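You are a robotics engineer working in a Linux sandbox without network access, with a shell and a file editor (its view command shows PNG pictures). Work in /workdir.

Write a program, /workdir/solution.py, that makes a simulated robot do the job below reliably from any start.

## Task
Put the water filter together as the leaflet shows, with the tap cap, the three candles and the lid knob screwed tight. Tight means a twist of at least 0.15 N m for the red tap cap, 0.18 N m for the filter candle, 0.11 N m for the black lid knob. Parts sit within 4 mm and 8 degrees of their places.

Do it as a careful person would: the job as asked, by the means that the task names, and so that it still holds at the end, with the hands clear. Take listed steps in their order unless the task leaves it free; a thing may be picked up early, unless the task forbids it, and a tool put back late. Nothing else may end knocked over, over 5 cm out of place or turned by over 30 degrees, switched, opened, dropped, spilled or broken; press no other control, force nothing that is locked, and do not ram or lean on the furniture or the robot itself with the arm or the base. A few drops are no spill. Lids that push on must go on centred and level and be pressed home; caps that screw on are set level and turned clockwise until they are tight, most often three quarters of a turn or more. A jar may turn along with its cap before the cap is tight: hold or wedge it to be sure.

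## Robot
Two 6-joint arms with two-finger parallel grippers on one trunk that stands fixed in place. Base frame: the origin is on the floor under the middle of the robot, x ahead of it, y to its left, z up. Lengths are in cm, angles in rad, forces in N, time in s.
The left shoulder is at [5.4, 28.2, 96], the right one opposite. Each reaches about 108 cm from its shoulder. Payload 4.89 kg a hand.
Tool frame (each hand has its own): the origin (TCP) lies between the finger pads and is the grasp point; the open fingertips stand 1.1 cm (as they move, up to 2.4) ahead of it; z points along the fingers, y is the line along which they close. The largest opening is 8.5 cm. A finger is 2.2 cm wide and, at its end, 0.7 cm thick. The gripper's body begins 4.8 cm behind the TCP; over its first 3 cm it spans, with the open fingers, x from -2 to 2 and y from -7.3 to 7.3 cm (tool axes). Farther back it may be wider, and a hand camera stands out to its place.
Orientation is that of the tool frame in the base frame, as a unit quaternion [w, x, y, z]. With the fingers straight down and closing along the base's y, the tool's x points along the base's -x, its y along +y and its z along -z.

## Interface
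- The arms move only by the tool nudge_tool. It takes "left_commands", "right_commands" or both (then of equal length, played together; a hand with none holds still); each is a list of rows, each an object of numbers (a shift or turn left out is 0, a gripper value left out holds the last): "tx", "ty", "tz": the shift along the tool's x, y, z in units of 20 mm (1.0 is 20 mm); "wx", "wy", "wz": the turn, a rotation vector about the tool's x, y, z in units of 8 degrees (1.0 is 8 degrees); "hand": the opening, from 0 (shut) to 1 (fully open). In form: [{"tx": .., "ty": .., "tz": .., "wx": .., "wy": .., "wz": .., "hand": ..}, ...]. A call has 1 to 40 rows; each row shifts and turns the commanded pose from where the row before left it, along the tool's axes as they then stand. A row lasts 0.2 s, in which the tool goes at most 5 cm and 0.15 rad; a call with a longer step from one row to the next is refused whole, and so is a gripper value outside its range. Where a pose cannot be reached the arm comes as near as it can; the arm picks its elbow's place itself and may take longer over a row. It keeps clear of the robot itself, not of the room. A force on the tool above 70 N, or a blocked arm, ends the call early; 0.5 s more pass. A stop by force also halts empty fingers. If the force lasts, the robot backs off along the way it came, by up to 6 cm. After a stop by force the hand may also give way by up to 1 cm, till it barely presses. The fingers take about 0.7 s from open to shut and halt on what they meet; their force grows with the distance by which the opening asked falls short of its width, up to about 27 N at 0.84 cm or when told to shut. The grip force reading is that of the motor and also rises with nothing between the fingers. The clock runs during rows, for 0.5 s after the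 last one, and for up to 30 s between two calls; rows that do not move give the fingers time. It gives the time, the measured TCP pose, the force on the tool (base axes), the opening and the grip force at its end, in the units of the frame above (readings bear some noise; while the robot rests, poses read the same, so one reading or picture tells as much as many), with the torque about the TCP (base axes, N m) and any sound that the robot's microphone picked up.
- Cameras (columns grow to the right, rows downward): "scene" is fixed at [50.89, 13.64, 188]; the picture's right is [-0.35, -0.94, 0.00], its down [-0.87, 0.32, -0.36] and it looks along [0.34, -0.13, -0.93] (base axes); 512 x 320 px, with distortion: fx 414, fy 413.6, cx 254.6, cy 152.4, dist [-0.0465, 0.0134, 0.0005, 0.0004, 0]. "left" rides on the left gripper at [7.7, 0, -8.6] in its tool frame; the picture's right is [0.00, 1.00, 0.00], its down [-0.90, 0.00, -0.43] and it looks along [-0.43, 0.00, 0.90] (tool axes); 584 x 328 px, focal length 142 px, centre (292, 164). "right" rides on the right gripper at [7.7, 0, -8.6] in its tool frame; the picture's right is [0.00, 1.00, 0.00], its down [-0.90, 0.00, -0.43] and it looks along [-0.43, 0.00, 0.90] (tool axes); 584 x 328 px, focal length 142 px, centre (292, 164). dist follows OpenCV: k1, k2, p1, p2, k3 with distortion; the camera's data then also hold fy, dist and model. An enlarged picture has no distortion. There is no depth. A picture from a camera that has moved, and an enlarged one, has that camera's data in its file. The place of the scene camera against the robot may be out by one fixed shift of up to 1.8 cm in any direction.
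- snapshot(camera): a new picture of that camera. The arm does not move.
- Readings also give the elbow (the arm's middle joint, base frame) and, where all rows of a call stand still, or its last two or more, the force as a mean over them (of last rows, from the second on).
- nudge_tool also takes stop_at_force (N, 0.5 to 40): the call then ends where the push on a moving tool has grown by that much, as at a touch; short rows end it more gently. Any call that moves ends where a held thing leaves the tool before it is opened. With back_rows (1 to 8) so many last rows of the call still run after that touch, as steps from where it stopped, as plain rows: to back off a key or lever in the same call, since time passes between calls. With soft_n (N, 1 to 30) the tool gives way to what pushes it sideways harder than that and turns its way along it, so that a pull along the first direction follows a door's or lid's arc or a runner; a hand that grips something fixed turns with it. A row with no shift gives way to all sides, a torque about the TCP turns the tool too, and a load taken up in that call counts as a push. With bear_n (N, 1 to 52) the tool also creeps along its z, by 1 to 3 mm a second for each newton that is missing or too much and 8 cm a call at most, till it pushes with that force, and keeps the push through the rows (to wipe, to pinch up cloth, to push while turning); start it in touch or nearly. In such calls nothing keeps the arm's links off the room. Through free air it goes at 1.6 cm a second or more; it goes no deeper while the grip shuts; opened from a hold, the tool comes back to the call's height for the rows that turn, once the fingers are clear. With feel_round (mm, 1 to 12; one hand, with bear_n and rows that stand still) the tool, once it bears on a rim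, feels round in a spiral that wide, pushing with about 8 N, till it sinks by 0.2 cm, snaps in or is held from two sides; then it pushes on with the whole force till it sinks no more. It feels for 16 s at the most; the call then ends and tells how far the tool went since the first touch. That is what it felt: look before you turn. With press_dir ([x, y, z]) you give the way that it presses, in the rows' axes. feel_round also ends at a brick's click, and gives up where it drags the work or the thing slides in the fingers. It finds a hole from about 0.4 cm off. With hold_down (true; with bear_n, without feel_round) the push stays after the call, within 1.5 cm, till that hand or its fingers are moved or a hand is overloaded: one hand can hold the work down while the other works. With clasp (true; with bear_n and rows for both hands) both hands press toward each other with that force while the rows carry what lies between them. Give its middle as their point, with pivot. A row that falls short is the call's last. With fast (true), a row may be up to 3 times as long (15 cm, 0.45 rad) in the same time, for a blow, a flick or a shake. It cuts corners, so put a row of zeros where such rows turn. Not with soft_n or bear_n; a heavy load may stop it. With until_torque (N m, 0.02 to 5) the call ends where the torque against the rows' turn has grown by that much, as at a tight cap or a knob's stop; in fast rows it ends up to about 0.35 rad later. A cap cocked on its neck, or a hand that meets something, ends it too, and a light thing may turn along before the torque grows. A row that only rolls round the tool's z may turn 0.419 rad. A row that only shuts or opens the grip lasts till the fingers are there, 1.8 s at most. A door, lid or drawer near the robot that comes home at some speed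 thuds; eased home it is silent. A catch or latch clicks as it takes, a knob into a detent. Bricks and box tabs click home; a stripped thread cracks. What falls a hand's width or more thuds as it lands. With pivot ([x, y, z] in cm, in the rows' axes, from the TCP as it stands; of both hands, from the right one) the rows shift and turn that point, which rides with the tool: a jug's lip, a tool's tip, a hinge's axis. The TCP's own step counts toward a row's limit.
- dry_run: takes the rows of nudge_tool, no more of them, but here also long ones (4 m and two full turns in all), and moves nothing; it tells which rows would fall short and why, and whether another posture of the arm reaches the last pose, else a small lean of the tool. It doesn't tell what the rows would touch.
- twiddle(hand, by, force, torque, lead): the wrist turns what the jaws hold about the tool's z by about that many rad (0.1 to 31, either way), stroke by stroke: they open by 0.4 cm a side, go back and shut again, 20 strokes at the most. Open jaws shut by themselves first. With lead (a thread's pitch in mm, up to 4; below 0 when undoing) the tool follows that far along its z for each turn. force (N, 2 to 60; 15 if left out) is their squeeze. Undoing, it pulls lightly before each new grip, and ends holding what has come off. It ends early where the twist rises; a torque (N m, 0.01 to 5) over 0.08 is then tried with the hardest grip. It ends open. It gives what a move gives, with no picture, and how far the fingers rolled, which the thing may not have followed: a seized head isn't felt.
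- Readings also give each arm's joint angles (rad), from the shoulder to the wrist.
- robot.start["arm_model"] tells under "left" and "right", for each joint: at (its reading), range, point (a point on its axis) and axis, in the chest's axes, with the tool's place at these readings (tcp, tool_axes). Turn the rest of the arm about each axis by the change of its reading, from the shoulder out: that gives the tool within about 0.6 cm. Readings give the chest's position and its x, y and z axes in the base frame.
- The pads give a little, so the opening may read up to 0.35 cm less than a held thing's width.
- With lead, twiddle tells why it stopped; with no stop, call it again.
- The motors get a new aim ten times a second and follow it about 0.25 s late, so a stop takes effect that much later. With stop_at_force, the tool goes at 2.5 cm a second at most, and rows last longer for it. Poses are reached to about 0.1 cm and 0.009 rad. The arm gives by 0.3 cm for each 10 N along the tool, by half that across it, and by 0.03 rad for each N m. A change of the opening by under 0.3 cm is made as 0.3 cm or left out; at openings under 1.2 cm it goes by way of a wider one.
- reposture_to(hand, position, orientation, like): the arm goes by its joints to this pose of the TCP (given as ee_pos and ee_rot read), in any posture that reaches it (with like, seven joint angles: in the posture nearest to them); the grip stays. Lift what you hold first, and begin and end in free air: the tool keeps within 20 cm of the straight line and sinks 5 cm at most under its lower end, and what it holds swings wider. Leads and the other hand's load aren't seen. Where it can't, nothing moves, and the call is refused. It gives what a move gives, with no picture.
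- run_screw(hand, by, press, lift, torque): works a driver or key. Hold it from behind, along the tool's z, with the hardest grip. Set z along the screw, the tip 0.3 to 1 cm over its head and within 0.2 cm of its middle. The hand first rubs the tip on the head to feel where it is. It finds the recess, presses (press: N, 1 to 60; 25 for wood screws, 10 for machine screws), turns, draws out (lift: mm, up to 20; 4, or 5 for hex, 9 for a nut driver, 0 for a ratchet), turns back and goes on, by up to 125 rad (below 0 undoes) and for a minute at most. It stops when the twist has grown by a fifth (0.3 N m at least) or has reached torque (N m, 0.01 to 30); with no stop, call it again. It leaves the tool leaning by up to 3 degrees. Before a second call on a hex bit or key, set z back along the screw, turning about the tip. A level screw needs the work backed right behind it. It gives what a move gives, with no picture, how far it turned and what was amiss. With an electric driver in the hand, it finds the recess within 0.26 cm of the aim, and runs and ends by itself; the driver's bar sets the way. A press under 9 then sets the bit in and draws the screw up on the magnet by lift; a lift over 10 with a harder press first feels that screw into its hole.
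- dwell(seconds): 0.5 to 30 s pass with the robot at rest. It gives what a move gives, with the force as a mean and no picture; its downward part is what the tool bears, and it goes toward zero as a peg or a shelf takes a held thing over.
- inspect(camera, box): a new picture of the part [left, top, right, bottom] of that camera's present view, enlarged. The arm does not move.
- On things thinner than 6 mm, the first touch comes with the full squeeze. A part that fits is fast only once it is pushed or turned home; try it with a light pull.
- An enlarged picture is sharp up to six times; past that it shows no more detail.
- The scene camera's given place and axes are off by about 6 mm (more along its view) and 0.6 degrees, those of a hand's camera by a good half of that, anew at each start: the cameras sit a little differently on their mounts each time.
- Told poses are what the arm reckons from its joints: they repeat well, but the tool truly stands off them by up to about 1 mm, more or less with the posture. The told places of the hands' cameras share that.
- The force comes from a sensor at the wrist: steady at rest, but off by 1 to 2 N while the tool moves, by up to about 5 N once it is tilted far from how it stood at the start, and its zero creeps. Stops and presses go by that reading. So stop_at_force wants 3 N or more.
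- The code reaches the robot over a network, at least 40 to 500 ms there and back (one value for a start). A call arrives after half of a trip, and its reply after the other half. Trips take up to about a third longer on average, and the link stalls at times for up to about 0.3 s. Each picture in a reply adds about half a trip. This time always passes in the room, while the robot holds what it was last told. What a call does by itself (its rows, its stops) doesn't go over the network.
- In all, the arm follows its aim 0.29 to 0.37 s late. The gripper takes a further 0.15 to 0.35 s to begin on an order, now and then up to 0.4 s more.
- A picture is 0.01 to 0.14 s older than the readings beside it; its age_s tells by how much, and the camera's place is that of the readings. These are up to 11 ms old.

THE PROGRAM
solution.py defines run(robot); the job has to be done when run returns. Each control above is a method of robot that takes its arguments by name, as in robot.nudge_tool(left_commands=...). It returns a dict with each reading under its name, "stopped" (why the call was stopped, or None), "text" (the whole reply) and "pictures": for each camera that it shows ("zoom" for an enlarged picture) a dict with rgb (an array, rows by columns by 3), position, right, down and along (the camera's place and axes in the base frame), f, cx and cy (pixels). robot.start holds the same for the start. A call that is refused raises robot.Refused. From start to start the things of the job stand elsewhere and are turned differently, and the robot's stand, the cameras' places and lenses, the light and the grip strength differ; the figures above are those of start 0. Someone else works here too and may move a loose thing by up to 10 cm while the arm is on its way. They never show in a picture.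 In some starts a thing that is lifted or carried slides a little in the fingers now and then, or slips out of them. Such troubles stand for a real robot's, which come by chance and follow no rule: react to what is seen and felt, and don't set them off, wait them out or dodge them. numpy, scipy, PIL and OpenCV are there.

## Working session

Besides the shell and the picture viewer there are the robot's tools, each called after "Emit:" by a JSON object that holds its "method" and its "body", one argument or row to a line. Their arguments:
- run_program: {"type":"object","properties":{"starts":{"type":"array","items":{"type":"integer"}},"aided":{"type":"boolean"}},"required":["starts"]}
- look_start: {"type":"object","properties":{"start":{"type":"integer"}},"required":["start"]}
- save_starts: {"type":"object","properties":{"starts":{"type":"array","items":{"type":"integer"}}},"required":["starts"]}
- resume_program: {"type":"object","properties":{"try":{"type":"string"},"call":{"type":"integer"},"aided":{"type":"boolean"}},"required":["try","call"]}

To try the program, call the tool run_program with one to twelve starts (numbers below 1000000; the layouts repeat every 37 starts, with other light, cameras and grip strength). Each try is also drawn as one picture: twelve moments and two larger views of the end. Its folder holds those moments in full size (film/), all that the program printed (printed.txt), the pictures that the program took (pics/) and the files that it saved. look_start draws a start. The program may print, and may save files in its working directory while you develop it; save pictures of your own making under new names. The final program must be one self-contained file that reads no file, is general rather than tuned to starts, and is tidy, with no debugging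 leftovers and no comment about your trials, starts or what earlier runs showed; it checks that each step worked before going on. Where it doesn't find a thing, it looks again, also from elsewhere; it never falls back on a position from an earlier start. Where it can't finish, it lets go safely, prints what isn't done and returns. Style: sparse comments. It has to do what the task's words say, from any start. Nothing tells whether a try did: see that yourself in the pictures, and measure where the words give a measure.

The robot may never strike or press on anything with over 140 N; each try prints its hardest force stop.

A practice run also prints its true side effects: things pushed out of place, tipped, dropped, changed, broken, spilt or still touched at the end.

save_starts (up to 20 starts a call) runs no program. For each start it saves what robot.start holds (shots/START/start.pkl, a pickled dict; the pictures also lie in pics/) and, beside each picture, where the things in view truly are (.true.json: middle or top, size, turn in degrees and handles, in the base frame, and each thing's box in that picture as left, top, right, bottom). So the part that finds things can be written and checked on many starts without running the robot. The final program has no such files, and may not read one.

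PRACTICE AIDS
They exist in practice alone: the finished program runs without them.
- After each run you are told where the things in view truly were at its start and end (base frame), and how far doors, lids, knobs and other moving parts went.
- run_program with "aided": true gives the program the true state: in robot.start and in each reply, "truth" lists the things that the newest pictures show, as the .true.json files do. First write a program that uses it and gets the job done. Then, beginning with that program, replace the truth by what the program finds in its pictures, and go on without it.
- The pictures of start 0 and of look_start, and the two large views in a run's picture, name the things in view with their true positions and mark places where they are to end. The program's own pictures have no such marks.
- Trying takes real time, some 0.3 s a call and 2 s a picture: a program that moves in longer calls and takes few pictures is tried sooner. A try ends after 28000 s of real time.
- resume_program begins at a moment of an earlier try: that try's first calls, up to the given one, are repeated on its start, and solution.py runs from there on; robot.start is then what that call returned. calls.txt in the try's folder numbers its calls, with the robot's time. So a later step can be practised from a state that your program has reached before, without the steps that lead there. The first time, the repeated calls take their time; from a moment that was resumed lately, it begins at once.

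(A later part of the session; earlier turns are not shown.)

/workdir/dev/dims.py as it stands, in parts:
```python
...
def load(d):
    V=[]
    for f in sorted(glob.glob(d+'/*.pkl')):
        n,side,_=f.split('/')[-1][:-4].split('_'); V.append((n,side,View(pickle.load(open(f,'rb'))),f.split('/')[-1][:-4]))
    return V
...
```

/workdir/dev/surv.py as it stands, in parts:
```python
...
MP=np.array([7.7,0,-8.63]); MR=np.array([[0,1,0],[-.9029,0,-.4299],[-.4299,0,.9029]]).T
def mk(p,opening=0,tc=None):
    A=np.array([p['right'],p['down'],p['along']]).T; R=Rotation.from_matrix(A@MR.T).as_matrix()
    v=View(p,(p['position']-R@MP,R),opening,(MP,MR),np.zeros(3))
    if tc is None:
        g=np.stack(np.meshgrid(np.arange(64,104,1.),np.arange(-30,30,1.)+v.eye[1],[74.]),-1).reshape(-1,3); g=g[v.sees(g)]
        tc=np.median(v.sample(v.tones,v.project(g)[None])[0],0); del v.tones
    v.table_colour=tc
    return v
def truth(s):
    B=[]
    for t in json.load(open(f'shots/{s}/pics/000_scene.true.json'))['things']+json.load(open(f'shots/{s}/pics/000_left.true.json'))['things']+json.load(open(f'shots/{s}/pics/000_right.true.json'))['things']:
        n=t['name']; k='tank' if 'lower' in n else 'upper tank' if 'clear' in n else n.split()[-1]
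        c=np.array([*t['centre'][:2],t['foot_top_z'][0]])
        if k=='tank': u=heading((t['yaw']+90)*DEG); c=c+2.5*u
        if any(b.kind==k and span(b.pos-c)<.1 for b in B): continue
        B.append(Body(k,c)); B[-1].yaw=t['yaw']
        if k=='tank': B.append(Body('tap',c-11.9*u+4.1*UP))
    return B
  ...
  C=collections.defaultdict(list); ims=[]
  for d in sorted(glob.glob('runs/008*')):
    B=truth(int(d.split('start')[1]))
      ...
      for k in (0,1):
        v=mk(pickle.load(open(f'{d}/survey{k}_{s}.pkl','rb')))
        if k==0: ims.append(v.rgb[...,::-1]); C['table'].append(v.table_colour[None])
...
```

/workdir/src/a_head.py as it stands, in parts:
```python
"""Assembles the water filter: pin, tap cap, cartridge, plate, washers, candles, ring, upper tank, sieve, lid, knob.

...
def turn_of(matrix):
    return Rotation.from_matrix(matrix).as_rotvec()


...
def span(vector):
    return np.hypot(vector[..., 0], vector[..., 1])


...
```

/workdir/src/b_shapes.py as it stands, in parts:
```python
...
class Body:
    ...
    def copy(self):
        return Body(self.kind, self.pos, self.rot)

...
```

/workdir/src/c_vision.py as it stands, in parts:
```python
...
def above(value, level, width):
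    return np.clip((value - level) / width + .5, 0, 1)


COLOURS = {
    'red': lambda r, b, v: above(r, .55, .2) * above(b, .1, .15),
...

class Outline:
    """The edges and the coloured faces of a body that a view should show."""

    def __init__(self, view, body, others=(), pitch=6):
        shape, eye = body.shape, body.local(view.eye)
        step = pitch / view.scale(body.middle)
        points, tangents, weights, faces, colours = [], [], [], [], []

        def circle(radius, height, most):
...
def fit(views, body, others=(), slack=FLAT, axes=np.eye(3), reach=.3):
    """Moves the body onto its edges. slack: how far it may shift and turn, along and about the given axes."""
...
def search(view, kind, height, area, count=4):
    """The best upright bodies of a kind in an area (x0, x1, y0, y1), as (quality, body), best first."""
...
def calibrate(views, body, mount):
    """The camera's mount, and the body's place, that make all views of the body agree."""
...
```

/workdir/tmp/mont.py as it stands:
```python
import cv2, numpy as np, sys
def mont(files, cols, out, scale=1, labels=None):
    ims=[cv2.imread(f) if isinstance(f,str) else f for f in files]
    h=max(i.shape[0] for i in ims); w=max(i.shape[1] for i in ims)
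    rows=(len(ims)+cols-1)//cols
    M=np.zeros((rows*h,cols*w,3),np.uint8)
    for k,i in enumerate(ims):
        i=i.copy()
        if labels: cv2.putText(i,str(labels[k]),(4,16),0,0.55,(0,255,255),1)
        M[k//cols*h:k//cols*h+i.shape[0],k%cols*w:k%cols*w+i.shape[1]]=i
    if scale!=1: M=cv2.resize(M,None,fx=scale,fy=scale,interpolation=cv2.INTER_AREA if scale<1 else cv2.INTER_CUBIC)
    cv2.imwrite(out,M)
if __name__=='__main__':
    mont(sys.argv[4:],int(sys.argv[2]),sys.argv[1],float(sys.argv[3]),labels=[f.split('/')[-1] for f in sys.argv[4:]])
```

View /workdir/tmp/m1.png

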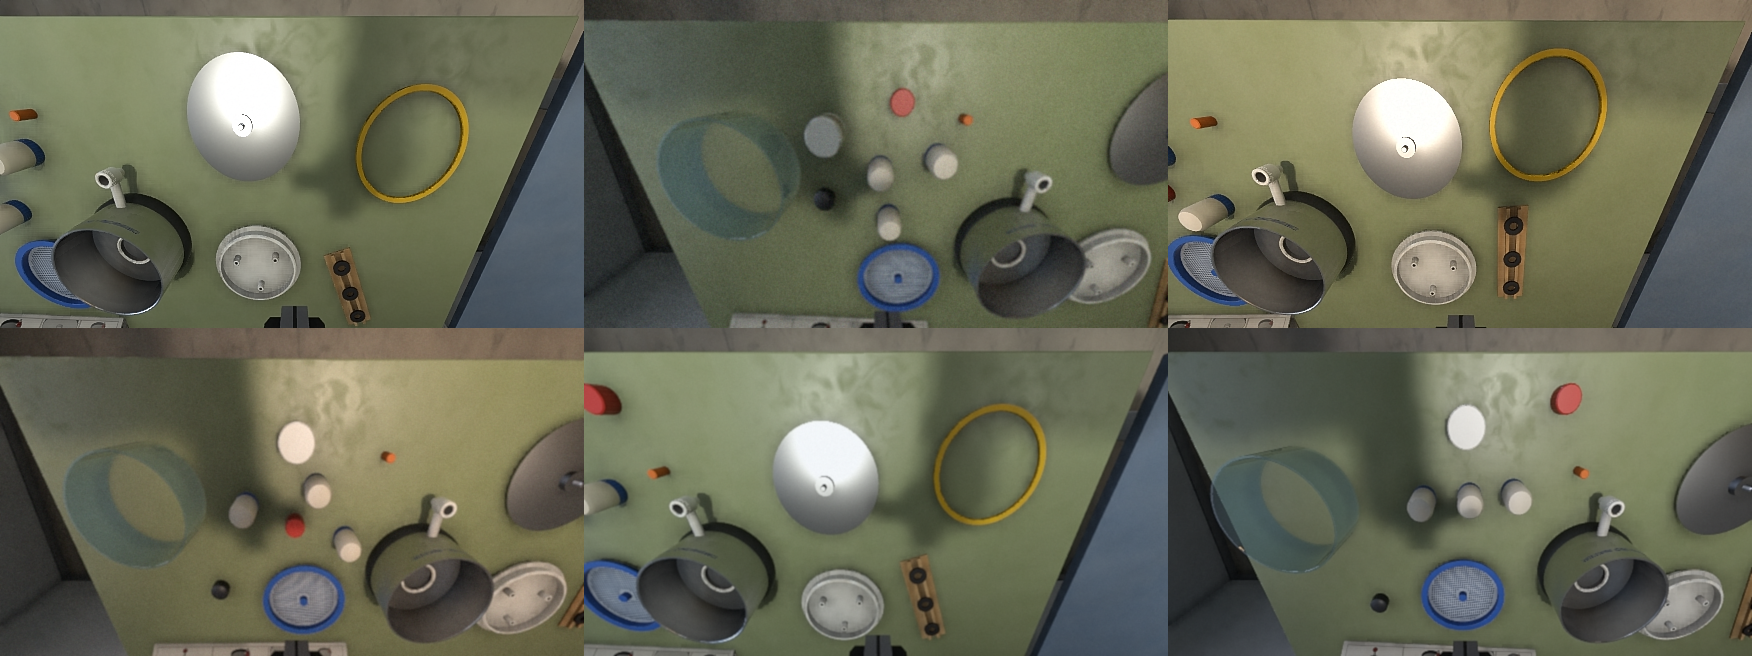

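```bash
cd /workdir; python3 - <<'E'
import re
s=open('src/c_vision.py').read()
a=s.index("COLOURS = {"); b=s.index("class Outline")
s=s[:a]+'''def within(value, low, high, width):
    return above(value, low, width) * above(-value, -high, width)


COLOURS = {
    'red': lambda r, b, v: above(r, .42, .15) * above(b, -.08, .1),
    'orange': lambda r, b, v: above(r, .36, .12) * above(-b, .1, .1),
    'yellow': lambda r, b, v: within(r, .12, .36, .08) * above(-b, .42, .15),
    'blue': lambda r, b, v: above(b, .4, .15) * above(-r, .03, .1),
    'white': lambda r, b, v: within(b, .07, .4, .06) * within(r, -.03, .2, .06) * above(v, -.5, .3),
    'grey': lambda r, b, v: within(b, .1, .48, .08) * within(r, -.08, .2, .06),
    'black': lambda r, b, v: above(b, .05, .1) * above(-v, .45, .2) * within(r, -.15, .28, .1),
    'teal': lambda r, b, v: within(r, -.25, -.03, .04) * within(b, .03, .4, .06),
}


'''+s[b:]
open('src/c_vision.py','w').write(s)
E
cat > dev/t_cal.py <<'E'
from surv import *
import os
np.set_printoptions(precision=3,suppress=True,linewidth=200)
T=truth(14)
for mode in 'ab':
  for side,name,kind in (('l','plate','plate'),('l','lid','lid'),('l','ring','ring'),('r','sieve','sieve'),('r','tank','tank'),('r','candle0','candle'),('r','candle1','candle')):
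    V=[]
    for f in sorted(glob.glob(f'runs/006_start14/{name}_{side}_*.pkl')):
        p=pickle.load(open(f,'rb')); v=mk(p,8.5,np.array([-.03,-.28,4.8]))
        if mode=='b': v.tool=p['pose']
        V.append(v)
    b0=[b for b in T if b.kind==kind][name=='candle1']; b=b0.copy()
    m=calibrate(V,b,(MP,MR))
    e=np.array([fit([v],b.copy(),reach=.1).pos-b.pos for v in V])
    print(mode,name,len(V),m[0]-MP,turn_of(m[1]@MR.T)*100,b.pos-b0.pos,'scatter',e.std(0)[:2])
E
python3 dev/t_cal.py
cat > dev/t_search.py <<'E'
from surv import *
import collections
R=collections.defaultdict(list); t0=time.time()
for d in sorted(glob.glob('runs/008*')):
    B=truth(int(d.split('start')[1]))
    for s,kinds,area in (('left',('plate','washer','ring','lid','tank'),(60,115,-10,55)),('right',('tank','pin','cap','cartridge','candle','upper tank','sieve','knob'),(58,108,-58,10))):
      for k in (0,1):
        v=mk(pickle.load(open(f'{d}/survey{k}_{s}.pkl','rb')))
        for kind in kinds:
            T=[b for b in B if b.kind==kind]
            F=search(v,kind,T[0].pos[2],area,len(T)+3)
            good=[max([q for q,b in F if span(b.pos-t.pos)<1] or [0]) for t in T]; bad=max([q for q,b in F if min(span(b.pos-t.pos) for t in T)>=1] or [0])
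            R[kind,s,k].append((min(good),bad))
            if min(good)<bad+.1: print(d,s,k,kind,np.round(good,2),round(bad,2),[b.pos.round(1) for q,b in F if q==bad])
for k,v in R.items(): v=np.array(v); print(k,np.sort(v[:,0])[[0,1,6]].round(2),v[:,1].max().round(2))
print(time.time()-t0)
E
python3 dev/t_search.py
```

```text
a plate 7 [-0.006 -0.223 -0.146] [ 0.14  -0.267  0.389] [-0.178 -0.046  0.077] scatter [0.015 0.014]
a lid 6 [ 0.026 -0.172 -0.031] [ 0.11  -0.23   0.512] [-0.081 -0.059 -0.037] scatter [0.008 0.016]
a ring 4 [-0.002 -0.06  -0.19 ] [ 0.527 -0.229  0.781] [-0.131 -0.007  0.096] scatter [0.006 0.013]
a sieve 8 [ 0.039  0.345 -0.101] [0.133 0.491 0.443] [-0.108  0.075  0.005] scatter [0.007 0.02 ]
a tank 5 [ 0.008  0.274 -0.172] [0.104 0.539 0.413] [-0.054  0.062  0.061] scatter [0.01  0.018]
a candle0 8 [ 0.03   0.318 -0.149] [0.125 0.538 0.447] [-0.034  0.073  0.044] scatter [0.027 0.022]
a candle1 8 [ 0.054  0.304 -0.115] [0.116 0.488 0.449] [-0.113  0.092  0.011] scatter [0.016 0.013]
b plate 7 [-0.017 -0.127 -0.096] [ 0.166 -0.379  0.655] [-0.015  0.024  0.046] scatter [0.032 0.085]
b lid 6 [-0.056 -0.2    0.084] [-0.131 -0.03   0.63 ] [ 0.086 -0.016 -0.124] scatter [0.017 0.022]
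b ring 4 [ 0.033 -0.125 -0.07 ] [ 0.422 -0.3    0.944] [-0.004 -0.033 -0.016] scatter [0.017 0.016]
b sieve 8 [ 0.017  0.275 -0.216] [-0.016  0.538  0.604] [-0.144  0.018  0.118] scatter [0.079 0.071]
b tank 5 [-0.092  0.008  0.097] [-0.161  0.867  0.503] [ 0.098 -0.138 -0.155] scatter [0.06  0.039]
b candle0 8 [ 0.045  0.219 -0.054] [0.105 0.677 0.443] [-0.047 -0.045 -0.064] scatter [0.046 0.047]
b candle1 8 [0.019 0.189 0.025] [0.149 0.827 0.431] [-0.103 -0.039 -0.123] scatter [0.047 0.045]
runs/008_start0 left 0 lid [0.84] 0.81 [array([92.5, 17.8, 74. ])]
runs/008_start0 left 1 washer [0.53 0.57 0.63] 0.5 [array([96. , -6.9, 75.3])]
runs/008_start0 left 1 lid [0.89] 0.81 [array([92.5, 17.7, 74. ])]
runs/008_start1 left 0 lid [0.84] 0.77 [array([93.4, 19.2, 74. ])]
runs/008_start1 left 1 lid [0.84] 0.81 [array([93.3, 19.1, 74. ])]
runs/008_start1 right 1 candle [0.47 0.41 0.96] 0.35 [array([ 67.8, -23.3,  74. ])]
runs/008_start1 right 1 upper tank [0] 0.44 [array([ 75.9, -44.6,  74. ])]
runs/008_start11 left 0 lid [0.84] 0.8 [array([95.8, 17.9, 74. ])]
runs/008_start11 left 1 washer [0.54 0.56 0.58] 0.55 [array([96.1, -6.5, 75.3])]
runs/008_start11 left 1 lid [0.83] 0.81 [array([95.7, 17.9, 74. ])]
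runs/008_start11 right 0 candle [0.5  0.52 0.51] 0.42 [array([ 65.9, -23.4,  74. ])]
runs/008_start11 right 1 candle [0.45 0.49 0.96] 0.36 [array([ 65.9, -23. ,  74. ])]
runs/008_start12 left 0 lid [0.84] 0.8 [array([93.1, 18.5, 74. ])]
runs/008_start12 left 1 washer [0.55 0.54 0.56] 0.48 [array([93.7, -9.2, 75.3])]
runs/008_start12 left 1 lid [0.88] 0.81 [array([93.1, 18.5, 74. ])]
runs/008_start12 right 0 knob [0] 0.59 [array([ 82.7, -41.6,  74. ])]
runs/008_start13 left 0 lid [0.84] 0.77 [array([95.4, 17.2, 74. ])]
runs/008_start13 left 1 washer [0.53 0.62 0.63] 0.44 [array([92.7, -7.6, 75.3])]
runs/008_start13 left 1 lid [0.83] 0.81 [array([95.4, 17.2, 74. ])]
runs/008_start13 right 1 candle [0.51 0.41 0.56] 0.34 [array([ 65.7, -28.2,  74. ])]
runs/008_start16 left 0 washer [0.   0.52 0.57] 0.31 [array([95.1, -3.5, 75.3])]
runs/008_start16 left 1 washer [0.   0.59 0.58] 0.48 [array([93.5, -7.4, 75.3])]
runs/008_start16 left 1 lid [0.84] 0.8 [array([100.5,  16.3,  74. ])]
runs/008_start17 left 0 lid [0.75] 0.8 [array([92. , 18.3, 74. ])]
runs/008_start17 left 1 washer [0.55 0.57 0.55] 0.48 [array([91.6, -7.3, 75.3])]
runs/008_start17 left 1 lid [0.84] 0.8 [array([92. , 18.3, 74. ])]
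runs/008_start17 right 1 candle [0.43 0.47 0.96] 0.36 [array([ 68.2, -22.2,  74. ])]
runs/008_start19 left 0 lid [0.85] 0.81 [array([94.9, 18.2, 74. ])]
runs/008_start19 left 1 washer [0.   0.53 0.57] 0.49 [array([96.7, -8.2, 75.3])]
runs/008_start19 left 1 lid [0.82] 0.82 [array([94.9, 18.2, 74. ])]
runs/008_start3 left 0 washer [0.   0.51 0.58] 0.3 [array([94.4, -4.7, 75.3])]
runs/008_start3 left 0 lid [0.75] 0.81 [array([90.2, 18.6, 74. ])]
runs/008_start3 left 1 washer [0.  0.  0.6] 0.47 [array([92.8, -8.1, 75.3])]
runs/008_start3 left 1 lid [0.78] 0.81 [array([90.1, 18.6, 74. ])]
runs/008_start6 left 0 lid [0.82] 0.8 [array([91. , 17.9, 74. ])]
runs/008_start6 left 1 washer [0.61 0.54 0.71] 0.45 [array([93. , -8.2, 75.3])]
runs/008_start6 left 1 lid [0.84] 0.81 [array([90.9, 17.8, 74. ])]
runs/008_start7 left 0 washer [0.   0.55 0.59] 0.25 [array([94.6, -3.9, 75.3])]
runs/008_start7 left 0 lid [0.79] 0.78 [array([95. , 17.9, 74. ])]
runs/008_start7 left 1 washer [0.   0.57 0.61] 0.46 [array([96.6, -7.9, 75.3])]
runs/008_start7 left 1 lid [0.82] 0.81 [array([94.9, 17.9, 74. ])]
runs/008_start9 left 0 lid [0] 0.8 [array([91.2, 20. , 74. ])]
runs/008_start9 left 1 washer [0.51 0.63 0.62] 0.48 [array([94.2, -9. , 75.3])]
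runs/008_start9 left 1 lid [0.71] 0.82 [array([91.2, 19.8, 74. ])]
('plate', 'left', 0) [0.92 0.92 0.94] 0.56
('washer', 'left', 0) [0.   0.   0.52] 0.34
('ring', 'left', 0) [0.95 0.95 0.96] 0.23
('lid', 'left', 0) [0.   0.75 0.84] 0.81
('tank', 'left', 0) [0.58 0.64 0.7 ] 0.38
('plate', 'left', 1) [0.93 0.93 0.94] 0.54
('washer', 'left', 1) [0.   0.   0.53] 0.55
('ring', 'left', 1) [0.89 0.93 0.96] 0.23
('lid', 'left', 1) [0.71 0.78 0.84] 0.82
('tank', 'left', 1) [0.45 0.46 0.67] 0.3
('tank', 'right', 0) [0.56 0.57 0.65] 0.23
('pin', 'right', 0) [0.51 0.54 0.64] 0.13
('cap', 'right', 0) [0.69 0.78 0.82] 0.23
('cartridge', 'right', 0) [0.62 0.7  0.88] 0.45
('candle', 'right', 0) [0.43 0.47 0.49] 0.42
('upper tank', 'right', 0) [0.48 0.53 0.61] 0.2
('sieve', 'right', 0) [0.89 0.9  0.93] 0.14
('knob', 'right', 0) [0.   0.57 0.63] 0.59
('tank', 'right', 1) [0.52 0.57 0.64] 0.22
('pin', 'right', 1) [0.52 0.58 0.69] 0.18
('cap', 'right', 1) [0.72 0.73 0.75] 0.24
('cartridge', 'right', 1) [0.62 0.64 0.69] 0.52
('candle', 'right', 1) [0.41 0.41 0.45] 0.36
('upper tank', 'right', 1) [0.   0.35 0.5 ] 0.44
('sieve', 'right', 1) [0.89 0.9  0.92] 0.15
('knob', 'right', 1) [0.56 0.56 0.6 ] 0.36
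160.90413904190063
```

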